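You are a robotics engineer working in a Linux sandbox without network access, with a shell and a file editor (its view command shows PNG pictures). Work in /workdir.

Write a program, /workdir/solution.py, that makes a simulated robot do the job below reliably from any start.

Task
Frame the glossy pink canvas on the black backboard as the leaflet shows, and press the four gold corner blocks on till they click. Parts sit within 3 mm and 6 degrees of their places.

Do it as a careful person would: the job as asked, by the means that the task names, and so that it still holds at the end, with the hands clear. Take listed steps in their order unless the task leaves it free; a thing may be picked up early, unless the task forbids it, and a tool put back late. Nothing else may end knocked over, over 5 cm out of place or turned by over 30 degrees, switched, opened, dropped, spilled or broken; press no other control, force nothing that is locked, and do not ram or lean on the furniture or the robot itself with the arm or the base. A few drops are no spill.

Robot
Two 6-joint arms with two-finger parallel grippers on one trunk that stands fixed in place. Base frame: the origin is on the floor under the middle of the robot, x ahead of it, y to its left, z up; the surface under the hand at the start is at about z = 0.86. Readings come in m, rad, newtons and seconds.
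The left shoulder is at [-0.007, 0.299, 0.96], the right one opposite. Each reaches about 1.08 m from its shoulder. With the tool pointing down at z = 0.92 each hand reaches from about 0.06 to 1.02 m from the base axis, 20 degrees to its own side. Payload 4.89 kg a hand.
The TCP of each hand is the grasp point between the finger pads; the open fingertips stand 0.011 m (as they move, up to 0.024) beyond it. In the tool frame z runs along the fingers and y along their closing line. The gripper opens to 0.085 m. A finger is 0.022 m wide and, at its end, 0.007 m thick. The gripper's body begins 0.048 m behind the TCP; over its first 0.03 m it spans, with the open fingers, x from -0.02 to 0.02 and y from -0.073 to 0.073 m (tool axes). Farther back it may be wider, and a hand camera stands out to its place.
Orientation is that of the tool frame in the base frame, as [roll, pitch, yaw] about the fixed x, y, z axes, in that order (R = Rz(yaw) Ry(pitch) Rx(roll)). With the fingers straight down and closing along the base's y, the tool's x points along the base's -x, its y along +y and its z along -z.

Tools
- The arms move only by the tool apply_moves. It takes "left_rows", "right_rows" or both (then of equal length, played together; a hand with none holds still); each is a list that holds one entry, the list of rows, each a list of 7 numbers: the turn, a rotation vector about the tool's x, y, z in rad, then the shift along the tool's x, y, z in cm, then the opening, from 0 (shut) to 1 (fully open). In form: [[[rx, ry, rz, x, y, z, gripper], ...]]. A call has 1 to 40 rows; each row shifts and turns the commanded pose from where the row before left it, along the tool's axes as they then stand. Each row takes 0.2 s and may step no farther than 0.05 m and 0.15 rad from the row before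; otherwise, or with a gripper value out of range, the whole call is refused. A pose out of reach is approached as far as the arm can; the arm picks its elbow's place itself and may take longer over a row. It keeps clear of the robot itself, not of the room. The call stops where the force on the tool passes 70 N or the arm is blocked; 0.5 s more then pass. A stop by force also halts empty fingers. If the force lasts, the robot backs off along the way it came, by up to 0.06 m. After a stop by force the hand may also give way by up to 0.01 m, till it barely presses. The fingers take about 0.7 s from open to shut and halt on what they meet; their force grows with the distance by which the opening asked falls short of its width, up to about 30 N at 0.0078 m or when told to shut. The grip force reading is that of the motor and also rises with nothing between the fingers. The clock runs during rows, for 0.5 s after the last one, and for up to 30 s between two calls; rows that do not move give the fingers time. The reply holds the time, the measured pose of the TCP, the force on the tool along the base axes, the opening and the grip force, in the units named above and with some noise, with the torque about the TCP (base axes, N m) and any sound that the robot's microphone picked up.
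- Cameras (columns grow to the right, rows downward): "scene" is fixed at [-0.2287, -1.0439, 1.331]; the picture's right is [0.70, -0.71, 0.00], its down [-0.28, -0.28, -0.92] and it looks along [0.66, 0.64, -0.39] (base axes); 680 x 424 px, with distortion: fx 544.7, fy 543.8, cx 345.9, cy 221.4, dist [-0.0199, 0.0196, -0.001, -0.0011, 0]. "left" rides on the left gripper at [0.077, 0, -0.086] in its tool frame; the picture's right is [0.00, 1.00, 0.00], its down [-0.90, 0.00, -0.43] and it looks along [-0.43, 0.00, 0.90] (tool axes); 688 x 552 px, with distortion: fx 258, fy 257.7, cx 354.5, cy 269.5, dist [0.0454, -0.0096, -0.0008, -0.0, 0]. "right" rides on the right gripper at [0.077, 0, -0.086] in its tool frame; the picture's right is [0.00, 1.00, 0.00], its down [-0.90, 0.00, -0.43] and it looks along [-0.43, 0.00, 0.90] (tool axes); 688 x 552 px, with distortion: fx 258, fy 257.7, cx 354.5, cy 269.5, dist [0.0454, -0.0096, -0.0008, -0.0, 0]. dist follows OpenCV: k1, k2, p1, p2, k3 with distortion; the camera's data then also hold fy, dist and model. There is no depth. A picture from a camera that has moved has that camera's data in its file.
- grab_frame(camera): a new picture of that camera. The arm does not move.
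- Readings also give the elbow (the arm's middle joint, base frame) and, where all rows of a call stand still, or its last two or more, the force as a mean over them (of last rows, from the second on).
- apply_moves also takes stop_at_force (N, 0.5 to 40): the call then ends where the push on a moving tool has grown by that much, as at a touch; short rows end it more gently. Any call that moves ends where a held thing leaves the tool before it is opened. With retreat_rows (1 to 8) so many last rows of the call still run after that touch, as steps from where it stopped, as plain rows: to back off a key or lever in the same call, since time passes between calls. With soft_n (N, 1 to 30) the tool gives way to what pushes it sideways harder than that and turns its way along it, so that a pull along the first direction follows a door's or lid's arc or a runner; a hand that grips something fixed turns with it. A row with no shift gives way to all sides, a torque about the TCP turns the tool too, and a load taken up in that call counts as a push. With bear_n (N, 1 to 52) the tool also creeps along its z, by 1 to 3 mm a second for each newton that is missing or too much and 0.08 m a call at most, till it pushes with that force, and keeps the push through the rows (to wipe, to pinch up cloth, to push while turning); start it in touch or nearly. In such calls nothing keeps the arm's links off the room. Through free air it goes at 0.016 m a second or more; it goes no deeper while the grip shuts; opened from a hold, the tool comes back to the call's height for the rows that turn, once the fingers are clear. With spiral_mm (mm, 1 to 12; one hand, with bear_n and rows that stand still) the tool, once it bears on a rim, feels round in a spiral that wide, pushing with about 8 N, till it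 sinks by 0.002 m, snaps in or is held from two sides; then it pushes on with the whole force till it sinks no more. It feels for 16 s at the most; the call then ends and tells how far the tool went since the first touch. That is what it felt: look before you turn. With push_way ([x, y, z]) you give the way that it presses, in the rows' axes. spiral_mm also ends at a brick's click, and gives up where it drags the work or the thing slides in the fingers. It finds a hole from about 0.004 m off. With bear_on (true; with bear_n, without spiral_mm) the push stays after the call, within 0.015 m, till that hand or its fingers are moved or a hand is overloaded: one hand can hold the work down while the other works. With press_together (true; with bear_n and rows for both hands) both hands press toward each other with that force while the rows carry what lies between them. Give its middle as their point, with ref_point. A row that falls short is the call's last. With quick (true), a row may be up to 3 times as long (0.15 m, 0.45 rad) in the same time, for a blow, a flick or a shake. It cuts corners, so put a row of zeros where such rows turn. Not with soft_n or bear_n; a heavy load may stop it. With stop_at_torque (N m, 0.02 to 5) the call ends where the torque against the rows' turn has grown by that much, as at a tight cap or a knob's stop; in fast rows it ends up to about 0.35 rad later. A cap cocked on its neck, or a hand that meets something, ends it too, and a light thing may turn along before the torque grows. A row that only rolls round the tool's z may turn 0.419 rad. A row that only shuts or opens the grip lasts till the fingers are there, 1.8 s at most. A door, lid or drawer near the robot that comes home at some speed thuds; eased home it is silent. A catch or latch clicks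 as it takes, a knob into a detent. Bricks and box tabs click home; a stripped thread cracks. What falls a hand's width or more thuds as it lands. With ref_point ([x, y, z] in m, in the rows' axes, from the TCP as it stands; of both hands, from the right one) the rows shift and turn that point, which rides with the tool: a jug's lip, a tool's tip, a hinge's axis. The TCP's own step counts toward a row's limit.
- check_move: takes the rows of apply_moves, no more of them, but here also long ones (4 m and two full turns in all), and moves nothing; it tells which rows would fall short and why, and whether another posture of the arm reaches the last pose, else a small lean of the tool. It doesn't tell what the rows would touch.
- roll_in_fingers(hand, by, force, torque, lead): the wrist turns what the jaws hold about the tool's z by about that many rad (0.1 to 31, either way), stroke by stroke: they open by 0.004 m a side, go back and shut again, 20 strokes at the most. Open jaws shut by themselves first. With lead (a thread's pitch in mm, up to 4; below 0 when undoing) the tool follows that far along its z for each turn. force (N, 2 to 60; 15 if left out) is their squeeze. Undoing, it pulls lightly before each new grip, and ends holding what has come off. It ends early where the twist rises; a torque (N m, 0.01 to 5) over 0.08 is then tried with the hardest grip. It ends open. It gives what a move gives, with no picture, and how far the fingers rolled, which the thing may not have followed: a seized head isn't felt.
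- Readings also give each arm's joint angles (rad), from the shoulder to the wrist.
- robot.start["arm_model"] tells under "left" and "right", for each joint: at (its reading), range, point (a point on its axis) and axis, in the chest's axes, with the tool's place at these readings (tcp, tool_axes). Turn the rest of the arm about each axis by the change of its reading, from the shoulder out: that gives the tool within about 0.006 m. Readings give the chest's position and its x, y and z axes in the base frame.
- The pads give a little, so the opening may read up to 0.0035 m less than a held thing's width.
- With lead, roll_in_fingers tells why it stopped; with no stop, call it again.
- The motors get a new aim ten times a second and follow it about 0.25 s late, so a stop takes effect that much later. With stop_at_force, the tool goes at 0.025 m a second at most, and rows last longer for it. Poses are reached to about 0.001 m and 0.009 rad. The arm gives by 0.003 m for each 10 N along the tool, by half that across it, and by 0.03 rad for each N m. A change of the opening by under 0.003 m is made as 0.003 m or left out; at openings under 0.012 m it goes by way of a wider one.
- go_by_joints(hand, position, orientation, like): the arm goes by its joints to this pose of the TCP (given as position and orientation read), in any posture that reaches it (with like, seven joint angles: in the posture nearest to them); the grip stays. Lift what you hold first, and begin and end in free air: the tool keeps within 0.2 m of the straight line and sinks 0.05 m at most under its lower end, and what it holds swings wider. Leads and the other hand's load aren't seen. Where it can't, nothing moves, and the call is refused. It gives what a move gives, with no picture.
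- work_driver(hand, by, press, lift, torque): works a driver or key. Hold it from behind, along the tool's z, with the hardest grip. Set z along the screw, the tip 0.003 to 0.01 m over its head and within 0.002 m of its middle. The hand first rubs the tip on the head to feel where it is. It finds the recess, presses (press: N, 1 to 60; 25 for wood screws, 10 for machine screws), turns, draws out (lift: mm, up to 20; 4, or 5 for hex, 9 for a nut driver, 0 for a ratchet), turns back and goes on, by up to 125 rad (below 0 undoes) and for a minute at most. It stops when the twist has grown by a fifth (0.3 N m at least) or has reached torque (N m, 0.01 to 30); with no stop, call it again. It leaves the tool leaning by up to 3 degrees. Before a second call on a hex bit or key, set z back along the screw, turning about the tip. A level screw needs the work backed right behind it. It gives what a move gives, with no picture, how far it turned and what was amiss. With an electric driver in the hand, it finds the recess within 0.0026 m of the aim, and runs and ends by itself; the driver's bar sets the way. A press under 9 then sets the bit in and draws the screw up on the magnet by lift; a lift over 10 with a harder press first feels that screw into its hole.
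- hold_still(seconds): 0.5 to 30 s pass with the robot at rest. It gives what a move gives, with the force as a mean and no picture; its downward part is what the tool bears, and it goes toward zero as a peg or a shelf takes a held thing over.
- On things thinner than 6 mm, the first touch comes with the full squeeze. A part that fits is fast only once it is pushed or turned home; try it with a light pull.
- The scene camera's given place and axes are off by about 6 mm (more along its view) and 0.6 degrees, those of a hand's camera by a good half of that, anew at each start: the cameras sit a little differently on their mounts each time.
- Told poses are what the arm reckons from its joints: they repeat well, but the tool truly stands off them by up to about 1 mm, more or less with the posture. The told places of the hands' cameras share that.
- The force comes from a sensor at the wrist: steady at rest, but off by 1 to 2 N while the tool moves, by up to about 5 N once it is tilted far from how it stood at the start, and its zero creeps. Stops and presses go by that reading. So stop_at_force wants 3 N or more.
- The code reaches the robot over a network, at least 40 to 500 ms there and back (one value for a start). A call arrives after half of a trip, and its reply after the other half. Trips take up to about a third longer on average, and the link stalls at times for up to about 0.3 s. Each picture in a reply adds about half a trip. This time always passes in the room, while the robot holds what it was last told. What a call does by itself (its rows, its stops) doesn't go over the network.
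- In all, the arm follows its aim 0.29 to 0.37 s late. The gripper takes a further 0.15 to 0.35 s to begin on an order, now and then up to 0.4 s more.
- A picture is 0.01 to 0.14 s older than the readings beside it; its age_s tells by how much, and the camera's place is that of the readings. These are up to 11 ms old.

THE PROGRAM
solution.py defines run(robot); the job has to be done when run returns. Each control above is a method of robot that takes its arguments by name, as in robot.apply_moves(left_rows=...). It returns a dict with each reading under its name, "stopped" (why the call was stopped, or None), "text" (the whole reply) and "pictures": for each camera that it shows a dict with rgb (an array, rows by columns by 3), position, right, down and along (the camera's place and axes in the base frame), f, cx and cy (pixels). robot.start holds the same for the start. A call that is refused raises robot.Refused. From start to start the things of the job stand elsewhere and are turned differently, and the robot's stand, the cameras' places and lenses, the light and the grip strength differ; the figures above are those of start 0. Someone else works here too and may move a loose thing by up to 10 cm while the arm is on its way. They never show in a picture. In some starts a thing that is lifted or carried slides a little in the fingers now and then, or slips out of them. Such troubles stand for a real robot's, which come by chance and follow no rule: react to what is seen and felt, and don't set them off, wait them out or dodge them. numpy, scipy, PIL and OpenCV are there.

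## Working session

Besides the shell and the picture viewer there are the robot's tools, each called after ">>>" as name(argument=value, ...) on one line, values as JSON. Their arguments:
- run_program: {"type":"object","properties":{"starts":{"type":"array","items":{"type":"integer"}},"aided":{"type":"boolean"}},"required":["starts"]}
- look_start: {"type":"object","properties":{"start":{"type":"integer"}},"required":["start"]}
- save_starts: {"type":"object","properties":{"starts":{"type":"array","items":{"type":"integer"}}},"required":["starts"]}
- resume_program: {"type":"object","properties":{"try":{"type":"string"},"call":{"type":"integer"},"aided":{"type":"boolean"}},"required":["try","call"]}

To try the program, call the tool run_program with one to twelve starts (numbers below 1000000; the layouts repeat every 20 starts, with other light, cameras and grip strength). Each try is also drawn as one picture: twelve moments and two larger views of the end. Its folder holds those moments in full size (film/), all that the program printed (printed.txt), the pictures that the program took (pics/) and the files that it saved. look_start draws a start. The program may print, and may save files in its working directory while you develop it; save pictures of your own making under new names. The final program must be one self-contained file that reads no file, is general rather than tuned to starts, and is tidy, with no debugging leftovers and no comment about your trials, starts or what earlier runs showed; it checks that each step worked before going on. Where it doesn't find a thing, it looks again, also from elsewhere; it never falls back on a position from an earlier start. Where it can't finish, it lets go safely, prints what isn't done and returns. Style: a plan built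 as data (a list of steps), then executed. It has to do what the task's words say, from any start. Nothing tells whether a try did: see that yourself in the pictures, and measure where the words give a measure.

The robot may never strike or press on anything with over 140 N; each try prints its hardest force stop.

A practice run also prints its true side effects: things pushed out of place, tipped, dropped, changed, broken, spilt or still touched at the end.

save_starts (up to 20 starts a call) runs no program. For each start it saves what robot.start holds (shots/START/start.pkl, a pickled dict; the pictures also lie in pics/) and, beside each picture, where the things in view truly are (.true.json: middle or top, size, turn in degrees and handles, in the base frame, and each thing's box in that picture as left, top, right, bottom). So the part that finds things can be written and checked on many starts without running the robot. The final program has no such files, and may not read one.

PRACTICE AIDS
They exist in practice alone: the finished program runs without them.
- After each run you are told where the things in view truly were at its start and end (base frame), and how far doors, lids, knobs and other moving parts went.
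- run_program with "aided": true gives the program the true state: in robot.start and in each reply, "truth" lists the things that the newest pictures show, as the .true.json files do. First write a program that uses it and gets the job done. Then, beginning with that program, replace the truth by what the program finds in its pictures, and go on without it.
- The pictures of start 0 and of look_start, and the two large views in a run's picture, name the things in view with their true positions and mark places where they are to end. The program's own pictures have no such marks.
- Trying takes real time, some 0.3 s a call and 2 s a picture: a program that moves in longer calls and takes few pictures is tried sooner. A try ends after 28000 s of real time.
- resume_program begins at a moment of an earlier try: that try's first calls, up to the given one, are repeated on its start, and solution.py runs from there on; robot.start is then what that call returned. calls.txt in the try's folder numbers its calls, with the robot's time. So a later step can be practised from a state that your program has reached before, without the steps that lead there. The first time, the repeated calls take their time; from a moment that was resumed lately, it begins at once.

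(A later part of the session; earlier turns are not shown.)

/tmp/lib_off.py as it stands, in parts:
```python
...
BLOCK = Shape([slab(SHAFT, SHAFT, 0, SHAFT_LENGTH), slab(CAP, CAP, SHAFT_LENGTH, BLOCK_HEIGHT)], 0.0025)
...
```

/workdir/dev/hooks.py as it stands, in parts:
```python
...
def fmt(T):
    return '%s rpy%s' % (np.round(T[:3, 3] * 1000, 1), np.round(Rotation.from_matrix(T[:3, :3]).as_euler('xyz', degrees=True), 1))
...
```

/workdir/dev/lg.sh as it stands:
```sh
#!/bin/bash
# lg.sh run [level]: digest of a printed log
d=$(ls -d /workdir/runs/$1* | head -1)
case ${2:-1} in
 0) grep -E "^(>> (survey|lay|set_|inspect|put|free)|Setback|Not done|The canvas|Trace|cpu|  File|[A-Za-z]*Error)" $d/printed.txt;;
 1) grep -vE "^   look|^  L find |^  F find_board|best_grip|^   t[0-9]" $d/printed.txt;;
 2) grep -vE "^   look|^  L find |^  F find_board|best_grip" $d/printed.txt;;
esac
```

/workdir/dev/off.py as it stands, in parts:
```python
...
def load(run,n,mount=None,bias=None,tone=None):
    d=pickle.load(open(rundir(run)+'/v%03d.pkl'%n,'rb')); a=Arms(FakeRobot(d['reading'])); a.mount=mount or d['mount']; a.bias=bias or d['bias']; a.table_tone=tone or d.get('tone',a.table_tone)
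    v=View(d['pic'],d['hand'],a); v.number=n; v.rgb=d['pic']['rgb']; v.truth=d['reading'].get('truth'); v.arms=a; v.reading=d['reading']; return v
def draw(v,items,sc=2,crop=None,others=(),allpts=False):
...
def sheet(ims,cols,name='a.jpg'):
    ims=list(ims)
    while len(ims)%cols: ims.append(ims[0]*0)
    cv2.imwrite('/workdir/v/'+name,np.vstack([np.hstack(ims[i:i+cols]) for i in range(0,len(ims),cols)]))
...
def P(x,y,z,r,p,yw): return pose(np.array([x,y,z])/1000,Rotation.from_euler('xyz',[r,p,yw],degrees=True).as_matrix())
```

View /workdir/runs/011_start0/film.png

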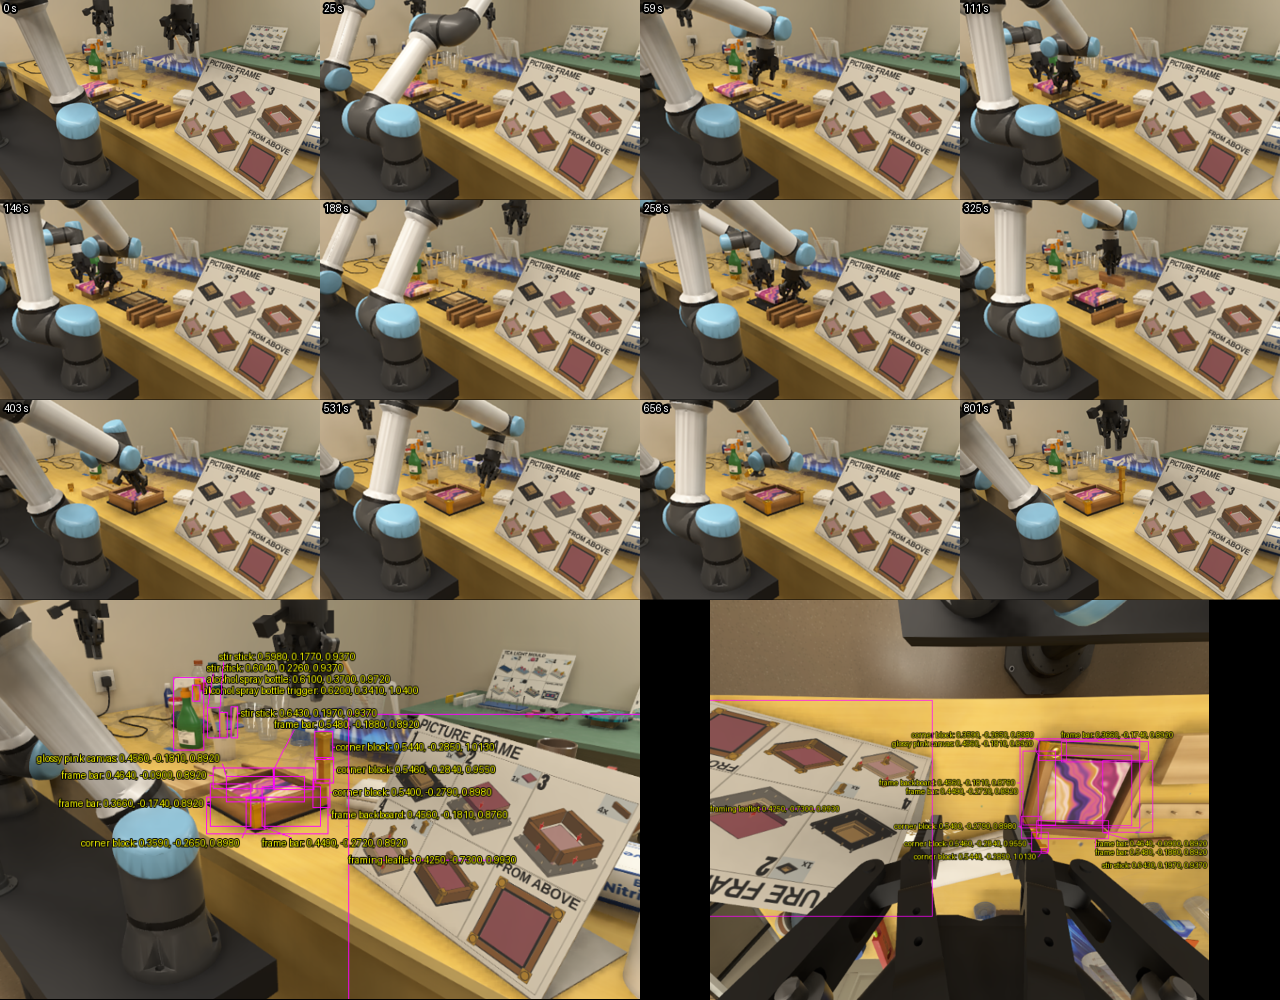

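```bash
cd /workdir/runs/011_start0; /workdir/dev/lg.sh 011 2 | sed -n '112,330p' | cut -c1-215 | sed 's/stopped in row.*//; s/tyaw.*//' 
```

```text
   t256 l [ 472.7 -101.   911.2] e[0.3 0.4 0.1] F[-0.5, 3.8, 0.0] op 45.6 r [ 473.3 -274.4  911.3] e[ 0.1 -0.2  0.2] F[0.2, -4.6, -0.2] op 45.2
  F <genexpr> None [49, 50] 0.61 [ 472.9 -186.3  900. ] rpy[0.9 0.7 0.1] err [-1.   1.5  3. ] 
  F <genexpr> None [49, 50] 0.63 [ 472.9 -186.8  899.3] rpy[0.6 0.7 0.1] err [-1.   1.1  2.3] 
  F <genexpr> None [49, 50] 0.63 [ 472.8 -186.5  898.6] rpy[ 0.7  0.8 -0. ] err [-1.   1.4  1.6] 
  F <genexpr> None [49, 50] 0.62 [ 472.8 -187.9  897.9] rpy[-0.1  0.4  0.5] err [-1.1  0.1  0.9] 
  F sight_board frame backboard [49, 50] 0.84 [ 473.5 -187.8  860.8] rpy[-0.3  0.1  0.5] err [-1.5 -0.7  0.8] 
   t258 l [ 472.3 -102.9  911.4] e[ 0.  -0.4  0.3] F[0.6, 4.7, -0.3] op 45.6 r [ 475.4 -275.4  910.4] e[ 0.7 -0.  -0.7] F[-1.2, -5.4, -0.5] op 45.2
  F <genexpr> None [51, 52] 0.65 [ 473.5 -187.9  899.7] rpy[1.2 0.7 0.8] err [-0.4  2.   3.7] 
  F <genexpr> None [51, 52] 0.76 [ 473.5 -187.8  899. ] rpy[1.2 0.8 0.8] err [-0.4  2.   3. ] 
  F <genexpr> None [51, 52] 0.73 [ 473.5 -188.2  898.3] rpy[1.  0.8 0.7] err [-0.4  1.7  2.3] 
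  F <genexpr> None [51, 52] 0.73 [ 473.5 -188.9  897.5] rpy[0.6 0.7 0.7] err [-0.4  1.   1.5] 
  F sight_board frame backboard [51, 52] 0.85 [ 473.5 -187.7  860.5] rpy[-0.2 -0.   0.6] err [-1.5 -0.7  0.5] 
   t260 l [ 472.1 -102.1  910.9] e[-0.4  0.3 -0.2] F[-0.3, 4.1, -0.7] op 45.2 r [ 473.8 -275.4  911.5] e[-0.6 -0.1  0.4] F[-0.1, -4.5, -0.3] op 45.2
   t261 l [ 473.1 -102.7  905.4] e[ 0.6 -0.3  8.3] F[0.7, 2.9, -0.9] op 45.6 r [ 474.4 -275.6  903.2] e[ 0.  -0.3  6.1] F[-1.2, -3.4, -0.8] op 45.2 stop_at_force 
   t262 l [472.8 -94.7 905.6] e[-0.2 -0.9  0.2] F[0.3, -0.5, 0.4] op 45.2 r [ 474.1 -283.2  903.6] e[-0.4  1.3  0.4] F[-0.7, -0.1, 0.2] op 45.2
   t264 l [472.7 -94.3 974.8] e[-0.1  0.4 -0.8] F[0.4, -0.3, -0.6] op 45.2 r [ 474.4 -282.3  973.6] e[0.3 0.9 0. ] F[-0.9, -0.7, -0.2] op 45.2
>> misfit    t264 call 131
  L misfit glossy pink canvas [53, 54] 0.84 [ 473.1 -187.5  883.3] rpy[-0.1  0.2  0.4] moved [-0.4  0.3  0.8] rpy[-0.1  0.2 -0.2] err [-0.9  0.5  0.3] 
  F sight_board frame backboard [53, 54] 0.92 [ 473.5 -188.2  860.3] rpy[-0.2 -0.2  0.7] err [-1.6 -0.1  0.3] 
   misfit 0.54
   t270 l [ 357.   419.3 1179.4] e[-3.  -0.7 -0.6] F[0.3, -0.5, 0.3] op 45.2
   t275 r [ 360.2 -420.1 1180.7] e[ 0.2 -0.1  0.7] F[-0.2, -0.3, 0.3] op 45.2
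>> set_bar 0 t275 call 133
   grip cost 0.0 [ 406.2 -303.4  918.6] rpy[-180.   -0. -180.] [0.    0.    0.034] 0.036 0.0s
   grip cost 1.0 [ 400.2 -388.1  919. ] rpy[-180.     0.1 -179.9] [0.    0.    0.034] 0.028999999999999998 0.0s
   grip cost 10.9 [ 402.4 -437.4  920.4] rpy[180.   22.8 167.9] [0.03  0.    0.034] 0.036 0.0s
   grip cost 1.0 [ 393.7 -349.6  919.3] rpy[180.    0.1 177.2] [0.    0.    0.034] 0.028999999999999998 0.0s
>> pick [ 406.1 -303.3  860.7] rpy[0.1 0.  0. ] t275 call 133
   grip cost 0.0 [ 406.2 -303.4  918.6] rpy[-180.   -0. -180.] [0.    0.    0.034] 0.036 0.0s
   t278 r [ 405.  -302.5 1008.9] e[-1.2  0.9  0.3] F[-0.3, -0.6, 0.9] op 36.4
  L sight frame bar [55] 0.87 [ 405.1 -305.3  859.9] rpy[ 0.1  0.1 -0.2] moved [-1.1 -2.  -0.8] rpy[ 0.   0.1 -0.2] err [-0.9 -0.3 -0.1] 
   grip cost 0.0 [ 405.2 -305.3  917.8] rpy[180.   -0.1 179.8] [0.    0.    0.034] 0.036 0.0s
   t280 r [ 405.2 -305.8  962.1] e[-0.  -0.5 -0.7] F[-0.2, 0.1, 0.8] op 36.4
  L sight frame bar [56] 0.86 [ 405.4 -305.4  859.7] rpy[ 0.1  0.  -0.2] moved [ 0.3 -0.1 -0.3] rpy[-0.  -0.1 -0. ] err [-0.6 -0.4 -0.3] 
   t281 r [ 406.1 -305.7  948.5] e[ 0.6 -0.2  0.7] F[-0.4, -0.2, 0.9] op 36.0
   t284 r [ 405.  -305.3  916.8] e[-0.4  0.2 -1. ] F[-0.2, -0.5, 0.9] op 36.0 stop_at_force
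   t286 r [ 405.2 -305.4  917. ] e[ 0.2 -0.1  0.2] F[-0.2, -0.3, 1.2] op 18.0
   t287 r [ 405.1 -305.5  956.8] e[-0.1  0.2 -0.2] F[-0.4, -0.2, -0.5] op 18.0
  L regard frame bar [57] 0.85 [ 404.7 -304.8  898.7] rpy[ 0.4 -0.3 -0.6] moved [-0.5  0.3 -0.8] rpy[-0.  -0.5 -0.2] err [-0.4  0.1 -1.3] 
>> insert right    t287 call 142
   t291 r [473.5 -91.  992.3] e[ 0.4  0.5 -0.3] F[-0.4, -0.5, -0.2] op 18.0
  L regard frame bar [58] 0.96 [473.1 -91.2 935.1] rpy[-0.1  0.4  0.4] moved [ 0.1 -0.4  1. ] rpy[0.  0.6 0.1] err [-0.8 -0.1  0.1] 
   t296 r [472.1 -91.6 943.3] e[-0.3 -0.5 -0.4] F[-0.6, -0.2, 0.1] op 18.0 stop_at_force
  L regard frame bar [59] 0.95 [471.6 -91.6 886.9] rpy[-0.2  0.3  0.9] moved [-0.1  0.3  0.7] rpy[ 0. -0. -0.] err [-1.2 -0.6  0.9] 
  F sight_board frame backboard [59] 0.99 [ 472.8 -188.3  860. ] rpy[-0.  -0.   0.3] err [-2.2 -0.3  0. ] 
   t298 r [472.2 -96.9 941. ] e[-0.3  0.5  0.1] F[-0.7, -0.1, -0.4] op 18.0
  L regard frame bar [60] 0.94 [472.3 -96.4 884.6] rpy[ 0.2 -0.2  0.3] moved [ 0.3  0.1 -0. ] rpy[-0.  -0.3 -0.1] err [-0.8 -0.5  0.6] 
  F sight_board frame backboard [60] 0.99 [ 473.  -188.   859.9] rpy[ 0.  -0.   0.2] err [-2.  -0.  -0.1] 
   t300 r [473.2 -97.4 940.8] e[ 0.5 -0.1 -0.1] F[-0.5, 0.0, -0.2] op 18.0
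  L regard frame bar [61] 0.92 [473.2 -97.4 884.4] rpy[ 0.2 -0.4  0.3] moved [-0.2 -0.4  0. ] rpy[ 0.  -0.1 -0. ] err [-1.  -0.5  0.4] 
  F sight_board frame backboard [61] 0.99 [ 472.9 -188.3  859.9] rpy[ 0.  -0.   0.3] err [-2.1 -0.3 -0.1] 
   t301 r [472.2 -96.8 940.6] e[-0.7  0.3 -0.3] F[-0.4, -0.2, 0.0] op 18.0
   t303 r [473.  -96.9 926.2] e[0.1 0.2 4.3] F[-0.6, -0.3, 0.8] op 18.0 stop_at_force 
  L regard frame bar [62] 0.92 [472.9 -97.2 870. ] rpy[-0.2 -0.2  0.3] moved [0.2 0.1 0.2] rpy[ 0.  -0.1  0. ] err [-1.2 -0.1  1. ] 
  F sight_board frame backboard [62] 0.99 [ 473.1 -188.3  860. ] rpy[-0.  -0.   0.2] err [-1.9 -0.3 -0. ] 
   t305 r [473.  -96.9 926.2] e[0. 0. 0.] F[-0.5, -0.5, 0.5] op 29.2
   t307 r [472.6 -97.3 966.8] e[-0.5 -0.5  0.6] F[-0.7, -0.2, 0.1] op 29.2
>> misfit    t307 call 156
  L misfit frame bar [63] 0.92 [473.9 -97.3 866.5] rpy[-0.1 -1.6  0.4] moved [ 1.1  0.  -2. ] rpy[-0.1 -1.6  0.2] err [-0.8 -0.3 -2.5] 
  F sight_board frame backboard [63] 0.97 [ 473.  -188.1  859.9] rpy[ 0.  -0.   0.3] err [-2.  -0.1 -0.1] 
   misfit 0.49
>> set_bar 3 t307 call 156
   grip cost 1.0 [ 400.2 -388.1  919. ] rpy[-180.     0.1 -179.9] [0.    0.    0.034] 0.028999999999999998 0.0s
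   grip cost 10.9 [ 402.4 -437.4  920.4] rpy[180.   22.8 167.9] [0.03  0.    0.034] 0.036 0.0s
   grip cost 1.0 [ 393.7 -349.6  919.3] rpy[180.    0.1 177.2] [0.    0.    0.034] 0.028999999999999998 0.0s
>> pick [ 400.3 -388.1  861.1] rpy[-0.  -0.1  0.1] t307 call 156
   grip cost 1.0 [ 400.2 -388.1  919. ] rpy[-180.     0.1 -179.9] [0.    0.    0.034] 0.028999999999999998 0.0s
   t310 r [ 400.5 -388.1 1008.2] e[ 0.5 -0.1 -0.8] F[-0.5, -0.4, 0.7] op 29.2
  L sight frame bar [64] 0.83 [ 400.4 -390.1  860.2] rpy[-0.  -0.  -0.3] moved [ 0.1 -2.  -0.9] rpy[-0.   0.1 -0.3] err [-0.6 -0.   0.2] 
   grip cost 0.0 [ 400.3 -390.   918.1] rpy[-180.     0.   179.7] [0.    0.    0.034] 0.036 0.0s
   t312 r [ 401.1 -389.9  962.9] e[ 0.8  0.1 -0.2] F[-0.7, -0.4, 0.9] op 36.0
  L sight frame bar [65] 0.84 [ 400.6 -390.   859.8] rpy[-0.  -0.2 -0.2] moved [ 0.2  0.1 -0.4] rpy[-0.  -0.1  0.1] err [-0.5  0.1 -0.2] 
   t313 r [ 400.5 -390.   948.3] e[ 0.  -0.1  0.2] F[-0.5, -0.4, 0.6] op 36.0
   t316 r [ 400.5 -390.3  923.2] e[ 0.  -0.4  5.1] F[-0.3, -0.5, 1.1] op 36.4 stop_at_force 
   t317 r [ 400.4 -390.3  924.9] e[-0.1  0.   0.2] F[-1.0, -0.2, 0.6] op 36.0
   t318 r [ 400.4 -390.3  925. ] e[0.  0.  0.1] F[-1.0, -0.3, 0.9] op 18.0
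   t320 r [ 400.1 -390.1  965.1] e[-0.2  0.3  0.1] F[-0.6, -0.4, -0.5] op 18.0
  L regard frame bar [66] 0.89 [ 400.2 -390.3  900. ] rpy[ 0.1  0.4 -0.6] moved [-0.2 -0.3  0. ] rpy[-0.   0.6 -0.3] err [-0.7 -0.3 -0. ] 
>> insert right    t320 call 166
   t325 r [ 570.8 -187.4  998.5] e[ 0.5 -0.2 -1.1] F[-0.9, -0.5, -0.5] op 18.0
  L regard frame bar [67] 0.97 [ 569.4 -187.7  933.8] rpy[ -0.4   0.  -89.4] moved [-0.2 -0.6  0.4] rpy[-0. -0.  0.] err [-1.4  0.3 -0.2] 
   t330 r [ 571.5 -187.4  950.5] e[ 0.6  0.  -0.7] F[-0.7, -0.5, -0.2] op 18.0 stop_at_force
  L regard frame bar [68] 0.85 [ 570.2 -188.6  884.5] rpy[  0.3  -1.3 -89.9] moved [ 0.9 -0.8 -1.2] rpy[-0.  -1.3  0.1] err [-1.9 -0.1 -1.5] 
  F sight_board frame backboard [68] 0.83 [ 473.1 -187.1  860. ] rpy[ 0.3 -0.1  0.2] err [-1.9  0.8  0. ] 
   t332 r [ 565.  -187.4  950.8] e[-0.7 -0.3  0.1] F[-0.1, -0.4, -0.1] op 18.0
  L regard frame bar [69] 0.90 [ 563.8 -187.7  884.9] rpy[ -0.1  -0.5 -89.9] moved [0.6 0.6 0.1] rpy[ 0.  -0.5 -0. ] err [-1.2 -0.5 -1.1] 
  F sight_board frame backboard [69] 0.92 [ 473.2 -187.1  860.7] rpy[-0.2 -0.1  0.3] err [-1.8  1.   0.7] 
   t333 r [ 565.7 -186.8  951.2] e[0.4 0.  0. ] F[-0.5, -0.5, -0.2] op 18.0
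  L regard frame bar [70] 0.89 [ 564.6 -186.7  885.8] rpy[  0.3  -0.3 -89.9] moved [-0.1 -0.3  0.5] rpy[-0.  -0.1  0. ] err [-1.5 -0.6 -1.2] 
  F sight_board frame backboard [70] 0.89 [ 472.8 -187.1  860.8] rpy[-0.3 -0.1  0.3] err [-2.2  1.   0.8] 
   t334 r [ 565.2 -187.5  950.9] e[ 0.  -0.4  0.1] F[-0.1, -0.3, -0.2] op 18.0
   t336 r [ 565.  -186.1  933.6] e[-0.2  1.   1.8] F[-0.5, 1.1, 4.0] op 18.0 stop_at_force
  L regard frame bar [71] 0.93 [ 564.2 -186.   867.8] rpy[  0.1  -0.4 -90. ] moved [ 0.3  0.5 -0.4] rpy[ 0.  -0.4 -0.2] err [-0.9  0.2 -1.2] 
  F sight_board frame backboard [71] 0.95 [ 473.2 -186.3  860.6] rpy[-0.4 -0.2  0.5] err [-1.8  0.8  0.6] 
   t339 r [ 565.2 -186.5  931.6] e[ 0.2 -0.4 -2. ] F[-0.8, -0.6, 0.6] op 29.2
   t340 r [ 565.3 -187.9  971.9] e[-0.1 -0.2  0.3] F[-0.6, -0.2, 0.3] op 29.2
>> misfit    t340 call 180
  L misfit frame bar [72] 0.92 [ 564.  -186.3  867.7] rpy[ -0.   -0.9 -90. ] moved [ 0.8 -0.2 -0.8] rpy[-0.  -0.9 -0.4] err [-2.   0.  -1.3] 
  F sight_board frame backboard [72] 0.92 [ 473.2 -186.2  861.1] rpy[-0.2 -0.1  0.6] err [-1.9  0.8  1.1] 
   misfit 0.52
>> set_bar 1 t340 call 180
   grip cost 10.9 [ 402.4 -437.4  920.4] rpy[180.   22.8 167.9] [0.03  0.    0.034] 0.036 0.0s
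   grip cost 0.0 [ 393.7 -349.6  919.3] rpy[180.    0.1 177.2] [0.    0.    0.034] 0.036 0.0s
>> pick [ 393.8 -349.7  861.4] rpy[  0.1   0.1 177.2] t340 call 180
   grip cost 0.0 [ 393.7 -349.6  919.3] rpy[180.    0.1 177.2] [0.    0.    0.034] 0.036 0.0s
   t344 r [ 393.  -348.6 1008.9] e[-0.5  1.  -0.4] F[-0.2, -0.7, 0.5] op 36.4
  L sight frame bar [73] 0.72 [ 394.  -351.1  860.7] rpy[  0.1   0.1 176.8] moved [-0.2  1.5 -0.7] rpy[-0.  -0.1 -0.4] err [-1.1 -0.1  0.7] 
   grip cost 0.0 [ 393.9 -351.1  918.6] rpy[-180.     0.1  176.8] [0.    0.    0.034] 0.036 0.0s
   t346 r [ 393.9 -351.4  964.2] e[ 0.1 -0.3  0.6] F[-0.4, -0.2, 1.1] op 36.4
  L sight frame bar [74] 0.82 [ 394.7 -351.5  860.1] rpy[  0.1   0.  176.9] moved [-0.8  0.3 -0.7] rpy[ 0. -0.  0.] err [-0.3 -0.4  0.1] 
   t347 r [ 394.3 -351.2  948.9] e[-0.3  0.2  0.3] F[-0.9, -0.4, 0.8] op 36.4
   t350 r [ 394.6 -351.2  917.6] e[-0.1  0.2 -1. ] F[-0.6, -0.5, 1.1] op 36.4 stop_at_force
   t352 r [ 394.6 -351.3  917.7] e[ 0.  -0.1  0.1] F[-0.6, -0.8, 1.0] op 18.0
   t353 r [ 394.4 -351.4  957.6] e[-0.1 -0.  -0.1] F[-0.5, -0.1, -0.6] op 18.0
  L regard frame bar [75] 0.94 [ 394.6 -351.2  900.3] rpy[ -0.1  -0.  176.8] moved [-0.  -0.1  0.3] rpy[-0.  -0.1 -0.2] err [-0.4 -0.3  0.3] 
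>> insert right    t353 call 189
   t358 r [ 376.6 -187.   991.1] e[ 0.5 -0.  -0.7] F[-0.6, -0.6, -0.6] op 18.0
  L regard frame bar [76] 0.94 [ 375.6 -187.9  932.6] rpy[ 0.1  0.6 90.5] moved [-0.4  1.  -1.1] rpy[-0.   0.2 -0.1] err [-1.3 -0.7 -0.4] 
   t363 r [ 377.  -187.   944.6] e[-0.1 -0.2 -0.4] F[-0.5, -0.2, -0.2] op 18.0 stop_at_force
  L regard frame bar [77] 0.96 [ 376.2 -187.1  887. ] rpy[-0.3 -0.2 90.5] moved [0.5 0.3 0.9] rpy[-0.  -0.5 -0. ] err [-0.9 -0.2  0. ] 
  F sight_board frame backboard [77] 0.91 [ 473.4 -187.6  860.4] rpy[0.1 0.2 0.5] err [-1.5 -0.7  0.4] 
   t365 r [ 383.1 -187.8  942.9] e[-0.5  0.3  0. ] F[-1.0, -0.3, 0.1] op 18.0
  L regard frame bar [78] 0.97 [ 382.1 -187.8  885.3] rpy[ 0.1 -0.7 90.5] moved [-0.4 -0.2 -0. ] rpy[0.  0.  0.1] err [-0.9 -0.1  0.3] 
  F sight_board frame backboard [78] 0.89 [ 473.6 -187.7  860.5] rpy[0.1 0.2 0.5] err [-1.4 -0.7  0.5] 
   t366 r [ 383.8 -188.8  942.8] e[ 0.3 -1.  -0.1] F[-0.6, -0.4, -0.1] op 18.0
  L regard frame bar [79] 0.97 [ 382.8 -189.4  885.1] rpy[-0.   0.2 90.6] moved [ 0.5  0.1 -0.1] rpy[-0.  -0.1 -0.1] err [-1.2 -0.3  0.1] 
  F sight_board frame backboard [79] 0.89 [ 473.5 -187.6  860.5] rpy[0.1 0.2 0.5] err [-1.4 -0.6  0.5] 
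   t367 r [ 383.7 -187.2  943.3] e[0.1 0.9 0.3] F[-0.5, -0.7, -0.4] op 18.0
   t370 r [ 383.8 -187.7  926.8] e[0.2 0.4 2.8] F[-0.8, -0.5, 1.3] op 18.0 stop_at_force 
  L regard frame bar [80] 0.96 [ 382.5 -187.6  870.3] rpy[ 0.1 -0.7 90.4] moved [-0.   0.2  1.2] rpy[-0.  -0.3 -0. ] err [-1.5  0.1  1.3] 
  F sight_board frame backboard [80] 0.91 [ 473.8 -187.5  860.1] rpy[-0.   0.1  0.5] err [-1.1 -0.5  0.1] 
   t372 r [ 383.8 -187.7  926.8] e[0. 0. 0.] F[-0.8, -0.6, 0.7] op 29.2
   t373 r [ 383.3 -187.8  966.3] e[-0.6 -0.2 -0.5] F[-0.7, -0.5, 0.3] op 29.2
>> misfit    t373 call 203
  L misfit frame bar [81] 0.89 [ 382.6 -187.7  871.6] rpy[-0.2 -1.9 90.7] moved [0.6 0.2 3.1] rpy[-0.2 -1.9  0.2] err [-1.5 -0.4  2.5] 
  F sight_board frame backboard [81] 0.87 [ 473.4 -187.6  860.7] rpy[0.1 0.2 0.3] err [-1.6 -0.6  0.7] 
   misfit 0.52
>> set_bar 2 t373 call 203
   grip cost 10.9 [ 402.4 -437.4  920.4] rpy[180.   22.8 167.9] [0.03  0.    0.034] 0.036 0.0s
>> pick [ 440.7 -445.5  859.9] rpy[ -0.2  -0.1 167.9] t373 call 203
   grip cost 10.9 [ 402.4 -437.4  920.4] rpy[180.   22.8 167.9] [0.03  0.    0.034] 0.036 0.0s
   t377 r [ 367.6 -429.9 1004.3] e[-0.7  0.2  1. ] F[-0.8, -0.4, 0.6] op 36.4
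  L sight frame bar [82] 0.77 [ 442.8 -447.4  859.7] rpy[ -0.2  -0.  167.9] moved [-2.5  1.3 -0.2] rpy[0.  0.1 0. ] err [-0.2 -0.4 -0.3] 
   grip cost 12.1 [ 404.4 -439.2  920.1] rpy[180.   22.9 167.9] [0.03  0.    0.034] 0.036 0.0s
   t379 r [ 387.4 -435.3  961.9] e[0.1 0.3 0.4] F[-1.0, -0.5, 0.9] op 36.0
  L sight frame bar [83] 0.81 [ 442.9 -447.2  859.3] rpy[ -0.1   0.1 168. ] moved [-0.1 -0.2 -0.4] rpy[0.1 0.1 0.1] err [-0.1 -0.2 -0.7] 
   t380 r [ 392.5 -437.   947.7] e[-0.5 -0.4 -0. ] F[-1.2, -0.3, 0.8] op 36.4
   t383 r [ 404.  -439.4  920.2] e[-0.4 -0.4  0.1] F[-1.0, -0.6, 0.1] op 36.0 stop_at_force
   t384 r [ 404.  -439.5  920.2] e[ 0.  -0.1  0. ] F[-0.9, -0.7, 0.1] op 18.0
   t386 r [ 388.9 -436.1  956.4] e[ 0.1  0.2 -0.6] F[-0.6, -0.6, -0.6] op 18.0
  L regard frame bar [84] 0.85 [ 428.1 -444.1  895.9] rpy[ -0.4   0.1 167.9] moved [-0.4 -0.2  0.5] rpy[-0.4  0.1 -0.1] err [ 0.  -0.3 -0.1] 
>> insert right    t386 call 212
   t390 r [ 433.8 -284.3  995.6] e[-0.2  0.4  0.6] F[-1.5, -0.9, -0.3] op 18.0
  L regard frame bar [85] 0.92 [ 474.  -284.3  935.8] rpy[  -0.1    0.6 -179.6] moved [0.2 0.3 0.5] rpy[-0.1  0.2 -0.1] err [-0.2 -0.4 -0.2] 
   t395 r [ 434.5 -285.1  946.3] e[ 0.1 -0.7 -0.4] F[-1.1, -0.7, -0.3] op 18.0 stop_at_force
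  L regard frame bar [86] 0.96 [ 473.9 -284.7  885. ] rpy[  -0.2   -0.5 -179.6] moved [-0.2 -0.4 -0.9] rpy[-0.1 -0.2 -0. ] err [ 0.2 -0.8 -0. ] 
  F sight_board frame backboard [86] 0.91 [ 474.3 -186.8  861.1] rpy[0.2 0.1 0.5] err [-0.6  0.1  1.1] 
   t397 r [ 434.8 -278.4  946.6] e[-0.3 -0.3  0.4] F[-1.0, -0.5, -0.4] op 18.0
  L regard frame bar [87] 0.91 [ 475.  -278.5  885.4] rpy[   0.     0.2 -179.7] moved [ 0.   0.2 -0.3] rpy[ 0. -0. -0.] err [-0.  -0.5 -0.6] 
  F sight_board frame backboard [87] 0.90 [ 474.5 -187.   860.9] rpy[0.2 0.1 0.4] err [-0.5 -0.   0.9] 
   t400 r [ 435.7 -278.5  929.3] e[ 0.5 -0.5  2. ] F[-0.8, -0.5, 1.0] op 18.0 stop_at_force 
  L regard frame bar [88] 0.90 [ 475.8 -278.6  869. ] rpy[   0.1    0.2 -179.7] moved [0.1 0.  0.9] rpy[0. 0. 0.] err [-0.3 -0.6 -0. ] 
  F sight_board frame backboard [88] 0.92 [ 474.5 -187.3  861.4] rpy[0.1 0.1 0.4] err [-0.4 -0.4  1.4] 
   t402 r [ 435.8 -278.5  929.3] e[0.1 0.  0. ] F[-1.2, -0.5, 0.4] op 29.2
   t403 r [ 420.5 -277.8  966. ] e[ 0.1  0.2 -0.2] F[-1.3, -0.4, 0.3] op 29.2
>> misfit    t403 call 223
  L misfit frame bar [89] 0.84 [ 475.8 -278.5  867.9] rpy[   0.3    0.2 -179.6] moved [-0.7  0.1 -0.6] rpy[ 0.3  0.2 -0. ] err [-0.2 -0.3 -1.1] 
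  F sight_board frame backboard [89] 0.91 [ 474.  -186.7  860.8] rpy[0.3 0.2 0.5] err [-0.9  0.2  0.8] 
   misfit 0.53
>> set_block t403 call 223
   grip cost 0.3 [337.7 193.6 894. ] rpy[-180.     5.5 -116.4] [0.002 0.    0.021] 0.038 0.1s
   grip cost 0.1 [646.7 -42.6 893.9] rpy[ 180.     7.  -141.4] [0.002 0.    0.021] 0.038 0.1s
   grip cost 3.1 [531.3 283.7 894.7] rpy[171.4   5.1  97.2] [0.002 0.    0.021] 0.038 0.1s
   grip cost 1.9 [541.6 122.7 902.2] rpy[180.    6.8 165. ] [0.002 0.    0.016] 0.038 0.1s
>> pick [632.5 -54.  869.6] rpy[ 6.8 82.9 45.5] t403 call 223
   t407 r [ 359.6 -420.1 1179.8] e[-0.4 -0.1 -0.2] F[-1.0, -0.2, 0.7] op 29.2
   grip cost 0.1 [646.7 -42.6 893.9] rpy[ 180.     7.  -141.4] [0.002 0.    0.021] 0.038 0.1s
   t412 l [637.4 -50.2 983.1] e[-0.7 -0.7 -0.1] F[0.3, 0.1, 0.6] op 38.4
  L sight corner block [90] 0.69 [633.5 -54.5 868.9] rpy[ 3.6 79.9 43.1] moved [ 0.8 -1.   0.4] rpy[-0.8 -3.  -0.1] err [1.2 1.4 0.9] 
   grip cost 0.1 [646.5 -43.7 894.1] rpy[ 180.    10.  -140.6] [0.002 0.    0.021] 0.038 0.1s
   t414 l [640.7 -48.9 938.2] e[ 0.2 -0.2 -0.2] F[0.3, -0.4, 0.5] op 38.4
  L sight corner block [91] 0.76 [633.5 -54.2 867.9] rpy[ 3.5 79.8 42.5] moved [1.1 0.2 0. ] rpy[ 0.4 -0.1 -0.1] err [ 1.3  1.5 -0.1] 
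   t415 l [642.7 -46.3 924.3] e[0.1 0.6 0.7] F[0.6, -0.3, 0.5] op 38.4
   t418 l [646.  -43.2 893.4] e[-0.7  0.4 -0.7] F[0.3, -0.5, 0.4] op 38.4 stop_at_force
   t420 l [646.  -43.2 893.5] e[0.  0.  0.1] F[0.5, -0.4, 0.6] op 20.0
   t421 l [640.7 -48.1 932.7] e[ 0.1 -0.5 -0.2] F[0.6, 0.0, -0.3] op 20.0
  L regard corner block [92] 0.79 [626.6 -59.8 908.5] rpy[ 0.4 84.  39.6] moved [-1.7 -0.2 -1.5] rpy[0.  4.1 0.1] err [ 0.5  1.1 -0.6] 
>> hand_over left t421 call 233
   t428 l [494.3  44.4 970.7] e[ 0.1 -0.3 -0.4] F[1.1, -1.0, 0.0] op 20.0
  L regard corner block [93] 0.75 [493.4  44.7 940.9] rpy[ -0.3  47.1 -89.8] moved [-0.6 -0.6  0.3] rpy[-0.   0.1 -0. ] err [-0.4  0.8  0.3] 
   t433 r [ 496.1  -78.4 1052.3] e[ 1.3 -1.3 -1.7] F[-1.6, -0.6, 0.4] op 50.4
   t435 r [ 494.5  -29.8 1009.5] e[ 0.3 -0.3 -0.3] F[-1.1, -0.7, 0.1] op 50.4
  L regard corner block [94] 0.79 [493.1  39.2 939.3] rpy[ -0.5  50.8 -90. ] moved [ 4.8 -0.2  2.9] rpy[-0.   3.6 -0. ] err [-0.6 -5.9 -2.7] 
  L hand_over corner block [95] 0.52 [492.1  42.2 943.3] rpy[ -0.6  49.3 -89.6] moved [-5.  -1.1  0.2] rpy[-0.4 -1.4  0.2] err [-1.5 -2.4  1.9] 
   t439 r [492.8  -7.7 986.5] e[-0.2  0.3  0.1] F[-1.5, -0.9, 0.2] op 50.4 stop_at_force
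   t440 r [492.7  -7.5 987.1] e[-0.1  0.2  0.6] F[-1.5, 0.4, 2.4] op 30.4
   t442 l [493.7  44.6 971.2] e[-0.5  0.7  0.7] F[0.8, -1.5, -0.2] op 42.4
   t443 l [ 493.9   95.8 1018.4] e[ 0.6 -0.2 -0.4] F[-0.1, -1.4, -0.2] op 42.4
   t448 l [ 358.8  419.5 1181. ] e[-1.2 -0.5  1. ] F[0.8, -0.8, 0.0] op 42.4
>> insert right    t448 call 244
   t452 r [ 376.6 -283.6 1002. ] e[-0.9  0.9  1.3] F[-1.0, 0.0, -0.1] op 30.4
  L regard corner block [96] 0.68 [ 377.6 -284.8  934.5] rpy[ -1.   -0.5 -89.6] moved [ 1.2  0.4 -1.3] rpy[-1.2 -0.5  0.1] err [-0.9 -0.6  2. ] 
   t457 r [ 375.8 -284.2  957. ] e[ 0.1 -0.3  0. ] F[-0.5, 0.0, 0.1] op 30.4 stop_at_force
  L regard corner block [97] 0.66 [ 378.1 -284.7  888.9] rpy[ -0.2  -0.3 -89.7] moved [-0.2  0.2 -0.6] rpy[-0.1 -0.3  0. ] err [-0.8 -0.5  1.4] 
  F sight_board frame backboard [97] 0.91 [ 474.3 -187.9  861.4] rpy[0.  0.  0.3] err [-0.7 -0.9  1.4] 
   t459 r [ 381.  -278.8  956.8] e[-0.2  0.4 -0.2] F[-1.1, -0.6, -0.5] op 30.4
  L regard corner block [98] 0.66 [ 383.4 -278.9  888.6] rpy[  0.   -0.6 -89.7] moved [-0.4 -0.1 -0.1] rpy[ 0.1 -0.3 -0. ] err [-0.6  0.4  1.1] 
  F sight_board frame backboard [98] 0.88 [ 474.4 -187.6  861.1] rpy[0.2 0.  0.3] err [-0.6 -0.7  1.1] 
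   t460 r [ 381.6 -279.7  956.7] e[0.1 0.1 0. ] F[-1.3, -0.5, 0.5] op 30.4
  L regard corner block [99] 0.68 [ 384.2 -279.6  888.5] rpy[ -0.4  -0.4 -89.7] moved [0.5 0.4 0. ] rpy[-0.2 -0.3 -0. ] err [-0.6 -0.4  1. ] 
  F sight_board frame backboard [99] 0.87 [ 474.6 -187.8  861.1] rpy[0.1 0.1 0.4] err [-0.4 -0.8  1.1] 
   t463 r [ 381.  -279.6  940.3] e[-0.1  0.3  5.6] F[-0.6, -0.1, 1.3] op 30.4 stop_at_force 
  L regard corner block [100] 0.70 [ 383.9 -279.3  871.9] rpy[  0.   -0.3 -89.8] moved [ 0.1 -0.1 -0.2] rpy[ 0.1 -0.2 -0. ] err [-0.1 -0.1  1.4] 
  F sight_board frame backboard [100] 0.90 [ 474.4 -187.8  860.9] rpy[0.2 0.1 0.4] err [-0.6 -0.9  0.9] 
   t465 r [ 380.9 -279.6  940.3] e[-0.1  0.   0. ] F[-1.0, -0.5, 0.2] op 41.2
   t466 r [ 380.1 -281.2  970. ] e[-0.1 -0.9 -0.3] F[-0.6, -0.6, -0.1] op 41.2
   t468 r [ 380.  -281.1  970.1] e[-0.1  0.1  0.1] F[-0.9, -0.5, 0.1] op 0.0
   t469 r [ 383.9 -279.3  963.1] e[-0.1  0.1 -0.1] F[-1.1, -0.4, 0.5] op 0.0
   t470 r [ 384.2 -279.1  952.1] e[0.2 0.3 7.9] F[-0.8, -0.1, 1.2] op 0.0 stop_at_force 
```

```bash
cd /workdir/runs/011_start0; /workdir/dev/lg.sh 011 2 | sed -n '331,440p' | grep -v "grip cost" | cut -c1-235 | sed 's/stopped in row.*//; s/tyaw.*//; s/moved.*err/err/' | awk '/Setback/{print; exit} {print}'
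```

```text
   t473 r [ 384.5 -278.9  950.8] e[ 0.3  0.2 -1.3] F[-6.2, -1.6, 24.4] op 0.0 bear_n heard: snap
   t475 r [ 383.8 -279.1 1002.4] e[-0.7 -0.3 -8.4] F[-1.0, -0.3, 0.0] op 0.0
>> misfit    t475 call 262
  L misfit corner block [101] 0.74 [ 384.2 -280.1  869.6] rpy[ -1.1   0.1 -90. ] err [-0.3 -1.1  0.1] 
  F sight_board frame backboard [101] 0.93 [ 474.8 -187.4  860.7] rpy[0.1 0.1 0.4] err [-0.1 -0.4  0.7] 
   misfit 0.61
>> set_block t475 call 262
>> pick [329.4 176.7 870.3] rpy[11.5 84.4 75.1] t475 call 262
   t478 r [ 360.9 -420.6 1179.1] e[ 0.9 -0.6 -0.9] F[-0.9, -0.1, 0.1] op 0.0
   t483 l [333.6 186.1 983. ] e[-0.3  0.2 -0.6] F[0.5, 0.3, 0.6] op 38.4
  L sight corner block [102] 0.77 [331.1 178.6 866.2] rpy[-2.1 76.6 61.8] err [ 1.3  3.5 -0.2] 
   t485 l [333.7 183.  936.5] e[ 0.4 -0.1  0.4] F[0.4, -0.3, 0.6] op 38.4
  L sight corner block [103] 0.74 [331.  177.7 867.2] rpy[ 3.3 79.5 67.5] err [ 1.2  2.9 -0.7] 
   t486 l [334.4 185.6 921.3] e[-0.3  0.1 -0.2] F[0.2, 0.1, 0.3] op 38.4
   t489 l [337.9 191.6 892.2] e[ 0.2 -0.1 -0.1] F[0.2, -0.3, 0.4] op 38.4 stop_at_force
   t490 l [337.8 191.6 892.2] e[-0.1  0.   0. ] F[0.4, -0.2, 0.6] op 20.0
   t491 l [333.3 183.5 930.6] e[-0.3  0.2 -0.5] F[0.5, -0.2, -0.4] op 20.0
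  L regard corner block [104] 0.78 [325.6 167.6 907.4] rpy[ 0.6 83.8 64.3] err [ 0.1  2.  -0.5] 
>> hand_over left t491 call 272
   t499 l [495.8  44.5 970.8] e[0.9 0.8 0.1] F[0.0, -0.8, -0.9] op 20.0
  L regard corner block [105] 0.70 [495.1  46.1 941.7] rpy[ -0.3  48.6 -90. ] err [-0.8 -0.3  0.6] 
   t504 r [ 497.6  -79.3 1051.8] e[ 1.7 -0.8  0.1] F[-1.5, -0.5, 0.2] op 50.0
   t506 r [ 496.   -30.2 1008.4] e[ 0.4 -0.4 -0.3] F[-1.6, -0.8, 0.2] op 50.0
  L regard corner block [106] 0.70 [494.9  46.2 941.7] rpy[ -0.5  48.6 -90. ] err [-0.9 -0.2  0.6] 
  L hand_over corner block [107] 0.66 [496.9  46.9 940.3] rpy[ -1.2  48.6 -90.3] err [ 1.4  0.6 -0.8] 
   t510 r [497.9  -3.  984.7] e[-0.1 -0.3  0.6] F[-1.7, -0.6, 0.2] op 50.0 stop_at_force
   t512 r [498.   -3.1 984.9] e[ 0.1 -0.1  0.2] F[-1.6, -0.7, 0.8] op 30.0
   t513 l [495.6  44.5 970.7] e[0. 0. 0.] F[0.3, -0.8, 0.1] op 42.4
   t515 l [ 495.7   97.  1016.7] e[ 0.1 -0.1 -0.2] F[0.2, -1.2, -0.1] op 42.4
   t520 l [ 360.9  420.3 1179.9] e[ 0.9  0.3 -0.1] F[0.1, -0.5, 0.0] op 42.4
>> insert right    t520 call 283
   t523 r [ 573.2 -283.5 1001.3] e[ 0.7  0.2 -0.2] F[-1.4, 0.0, 0.4] op 30.0
  L regard corner block [108] 0.80 [ 570.7 -283.1  936. ] rpy[ -1.3   0.3 -89.7] err [ 0.4 -0.2  0.5] 
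   t528 r [ 573.3 -283.5  954.6] e[-0.2  0.3 -0.2] F[-1.4, -0.5, 0.4] op 30.0 stop_at_force
  L regard corner block [109] 0.94 [ 595.9 -283.1  888.5] rpy[ 24.3  -0.  -89.2] err [12.2  0.7 -3.5] 
  F sight_board frame backboard [109] 0.91 [ 474.7 -186.   860.7] rpy[0.2 0.  0.2] err [-0.3  1.   0.7] 
   t531 r [ 572.5 -277.   957.8] e[-0.  -0.3  0.4] F[1.3, -2.9, 0.6] op 30.0
  L regard corner block [110] 0.91 [ 566.1 -277.1  889.8] rpy[  0.3  -0.4 -89.7] err [ 9.   0.1 -5.7] 
  F sight_board frame backboard [110] 0.66 [ 479.8 -181.3  860.4] rpy[ 0.4 -0.4 -3.6] err [18.7  0.5  0.4] 
   t532 r [ 572.2 -278.6  955.6] e[ 0.6  0.1 -0.3] F[1.2, -1.8, 0.7] op 30.0
  L regard corner block [111] 0.90 [ 565.4 -277.4  888. ] rpy[  0.1   0.1 -93.7] err [ 9.4 -0.5 -5.5] 
  F sight_board frame backboard [111] 0.69 [ 479.4 -181.5  860.4] rpy[ 0.4 -0.  -3.5] err [18.4  0.3  0.4] 
   t534 r [ 571.8 -278.7  955.1] e[0.4 0.4 0.1] F[3.0, -0.9, 1.0] op 30.0
   t535 r [ 572.  -278.6  946.4] e[ 0.6  0.5 13.4] F[0.2, -0.7, 1.6] op 30.0 stop_at_force 
   t539 r [ 571.6 -279.6  940.5] e[-0.4 -1.  -5.9] F[0.2, -0.3, 1.4] op 30.0 bear_n spiral_mm the right tool went since the first touch: [0.0001, -0.0002, -0.006] 
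  L regard corner block [112] 0.89 [ 564.5 -278.6  873. ] rpy[ -0.4  -0.3 -94.3] err [ 9.7 -0.5 -5.5] 
  F sight_board frame backboard [112] 0.67 [ 477.5 -181.8  857.5] rpy[ 0.1  0.  -4.4] err [18.5  0.1 -2.5] 
   t542 r [ 571.4 -279.3  957.3] e[-0.  -0.2  0.3] F[-0.9, -0.3, 0.3] op 30.0
  L regard corner block [113] 0.90 [ 564.6 -278.2  889.7] rpy[ -0.1   0.1 -93.7] err [ 9.6 -0.3 -5.8] 
  F sight_board frame backboard [113] 0.66 [ 477.4 -181.4  860.1] rpy[ 0.8 -0.2 -4.3] err [18.4  0.4  0.1] 
   t544 r [ 568.4 -279.2  953.8] e[ 0.4  0.9 -0.4] F[0.8, -0.5, 0.9] op 30.0
  L regard corner block [114] 0.91 [ 562.1 -278.6  886.2] rpy[  0.5  -0.3 -94.2] err [ 8.8 -0.5 -5.3] 
  F sight_board frame backboard [114] 0.71 [ 477.1 -181.4  860.2] rpy[ 0.8 -0.1 -4.3] err [18.   0.4  0.2] 
   t545 r [ 568.1 -280.6  954.5] e[ 0.2 -0.6  0.5] F[1.2, -0.1, 0.0] op 30.0
  L regard corner block [115] 0.93 [ 561.1 -279.4  886.7] rpy[ -0.2   0.1 -94.3] err [ 9.2 -0.5 -5.8] 
  F sight_board frame backboard [115] 0.67 [ 476.7 -181.9  860.3] rpy[ 0.8 -0.2 -4.6] err [18.7 -0.1  0.3] 
   t546 r [ 567.2 -281.5  954.8] e[ 0.3 -0.4  0.1] F[2.5, -0.3, 0.2] op 30.0
   t548 r [ 566.8 -281.6  946.7] e[-0.1 -0.5 14. ] F[1.9, -1.5, 1.2] op 30.0 stop_at_force 
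   t554 r [ 567.  -280.5  940.7] e[ 0.2  1.1 -6. ] F[-0.3, -0.5, 1.7] op 30.0 bear_n spiral_mm the right tool went since the first touch: [0.0004, 0.0005, -0.0057] 
  L regard corner block [116] 0.90 [ 560.9 -279.1  873. ] rpy[  0.3   0.1 -94.8] err [ 9.8 -0.2 -5.5] 
  F sight_board frame backboard [116] 0.70 [ 475.1 -181.2  859.6] rpy[ 0.2 -0.3 -4.9] err [19.  -0.2 -0.4] 
   t556 r [ 567.1 -280.6  940.7] e[ 0.1 -0.1  0. ] F[-0.6, -0.5, 0.8] op 40.4
   t558 r [ 578.4 -281.3  968.8] e[-0.2  0.3  0.4] F[-0.8, -0.6, 0.4] op 40.8
   t560 r [ 578.3 -281.2  968.7] e[-0.1  0.1 -0.1] F[-0.9, -0.6, 0.4] op 0.0
   t561 r [ 558.8 -279.9  963.3] e[ 0.7 -0.4  0.1] F[-0.7, -0.8, 0.5] op 0.0
   t563 r [ 558.4 -280.   952.3] e[ 0.3 -0.5  8.1] F[-0.7, -0.6, 1.7] op 0.0 stop_at_force 
   t566 r [ 559.2 -279.7  950.8] e[ 0.8  0.3 -1.5] F[-3.0, 0.6, 23.4] op 0.0 bear_n heard: snap
   t567 r [ 557.9 -279.8 1000.1] e[ -1.   -0.2 -10.7] F[-1.0, -0.6, 0.3] op 0.0
>> misfit    t567 call 313
  L misfit corner block [117] 0.26 [ 558.4 -279.7  865.5] rpy[ -0.   -0.  -94.8] err [18.4 -0.7 -4. ] 
  F sight_board frame backboard [117] 0.59 [ 474.4 -180.9  860.5] rpy[ 0.5  0.  -4.9] err [18.4  0.   0.5] 
Setback: the backboard is not where it was
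```

```bash
cd /workdir/dev; cat > t2.py <<'E'
exec(open('/workdir/dev/off.py').read())
ims=[]
for n,T in ((108,P(570.7,-283.1,936,-1.3,.3,-89.7)),(109,P(595.9,-283.1,888.5,24.3,0,-89.2)),(110,P(566.1,-277.1,889.8,.3,-.4,-89.7)),(100,P(383.9,-279.3,871.9,0,-.3,-89.8))):
    v=load('011',n); print(n,fmt(v.tool),[(t['centre'],t['yaw'],t['tilt']) for t in v.truth if t['name']=='corner block'])
    ims.append(draw(v,[(BLOCK,T)],2,(190,130,520,400)))
sheet(ims,2)
E
python3 t2.py
```

```text
108 [ 573.2 -283.5 1001.3] rpy[ 179.9    0.4 -179.7] [([0.555, 0.118, 0.877], -15.0, 94), ([0.537, 0.275, 0.873], 98.0, 84), ([0.571, -0.283, 0.964], 90.0, 0), ([0.385, -0.279, 0.898], 90.0, 0)]
109 [ 573.3 -283.5  954.6] rpy[-179.8    1.4 -179.2] [([0.555, 0.118, 0.877], -15.0, 94), ([0.537, 0.275, 0.873], 98.0, 84), ([0.572, -0.284, 0.918], 91.0, 1), ([0.385, -0.279, 0.898], 90.0, 0)]
110 [ 572.5 -277.   957.8] rpy[-179.4  -22.5 -179.9] [([0.555, 0.118, 0.877], -15.0, 94), ([0.537, 0.275, 0.873], 98.0, 84), ([0.557, -0.277, 0.924], 90.0, 23), ([0.365, -0.268, 0.898], 86.0, 0)]
100 [ 381.  -279.6  940.3] rpy[ 178.7    1.4 -179.8] [([0.555, 0.118, 0.877], -15.0, 94), ([0.537, 0.275, 0.873], 98.0, 84), ([0.384, -0.279, 0.899], 90.0, 2)]
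```

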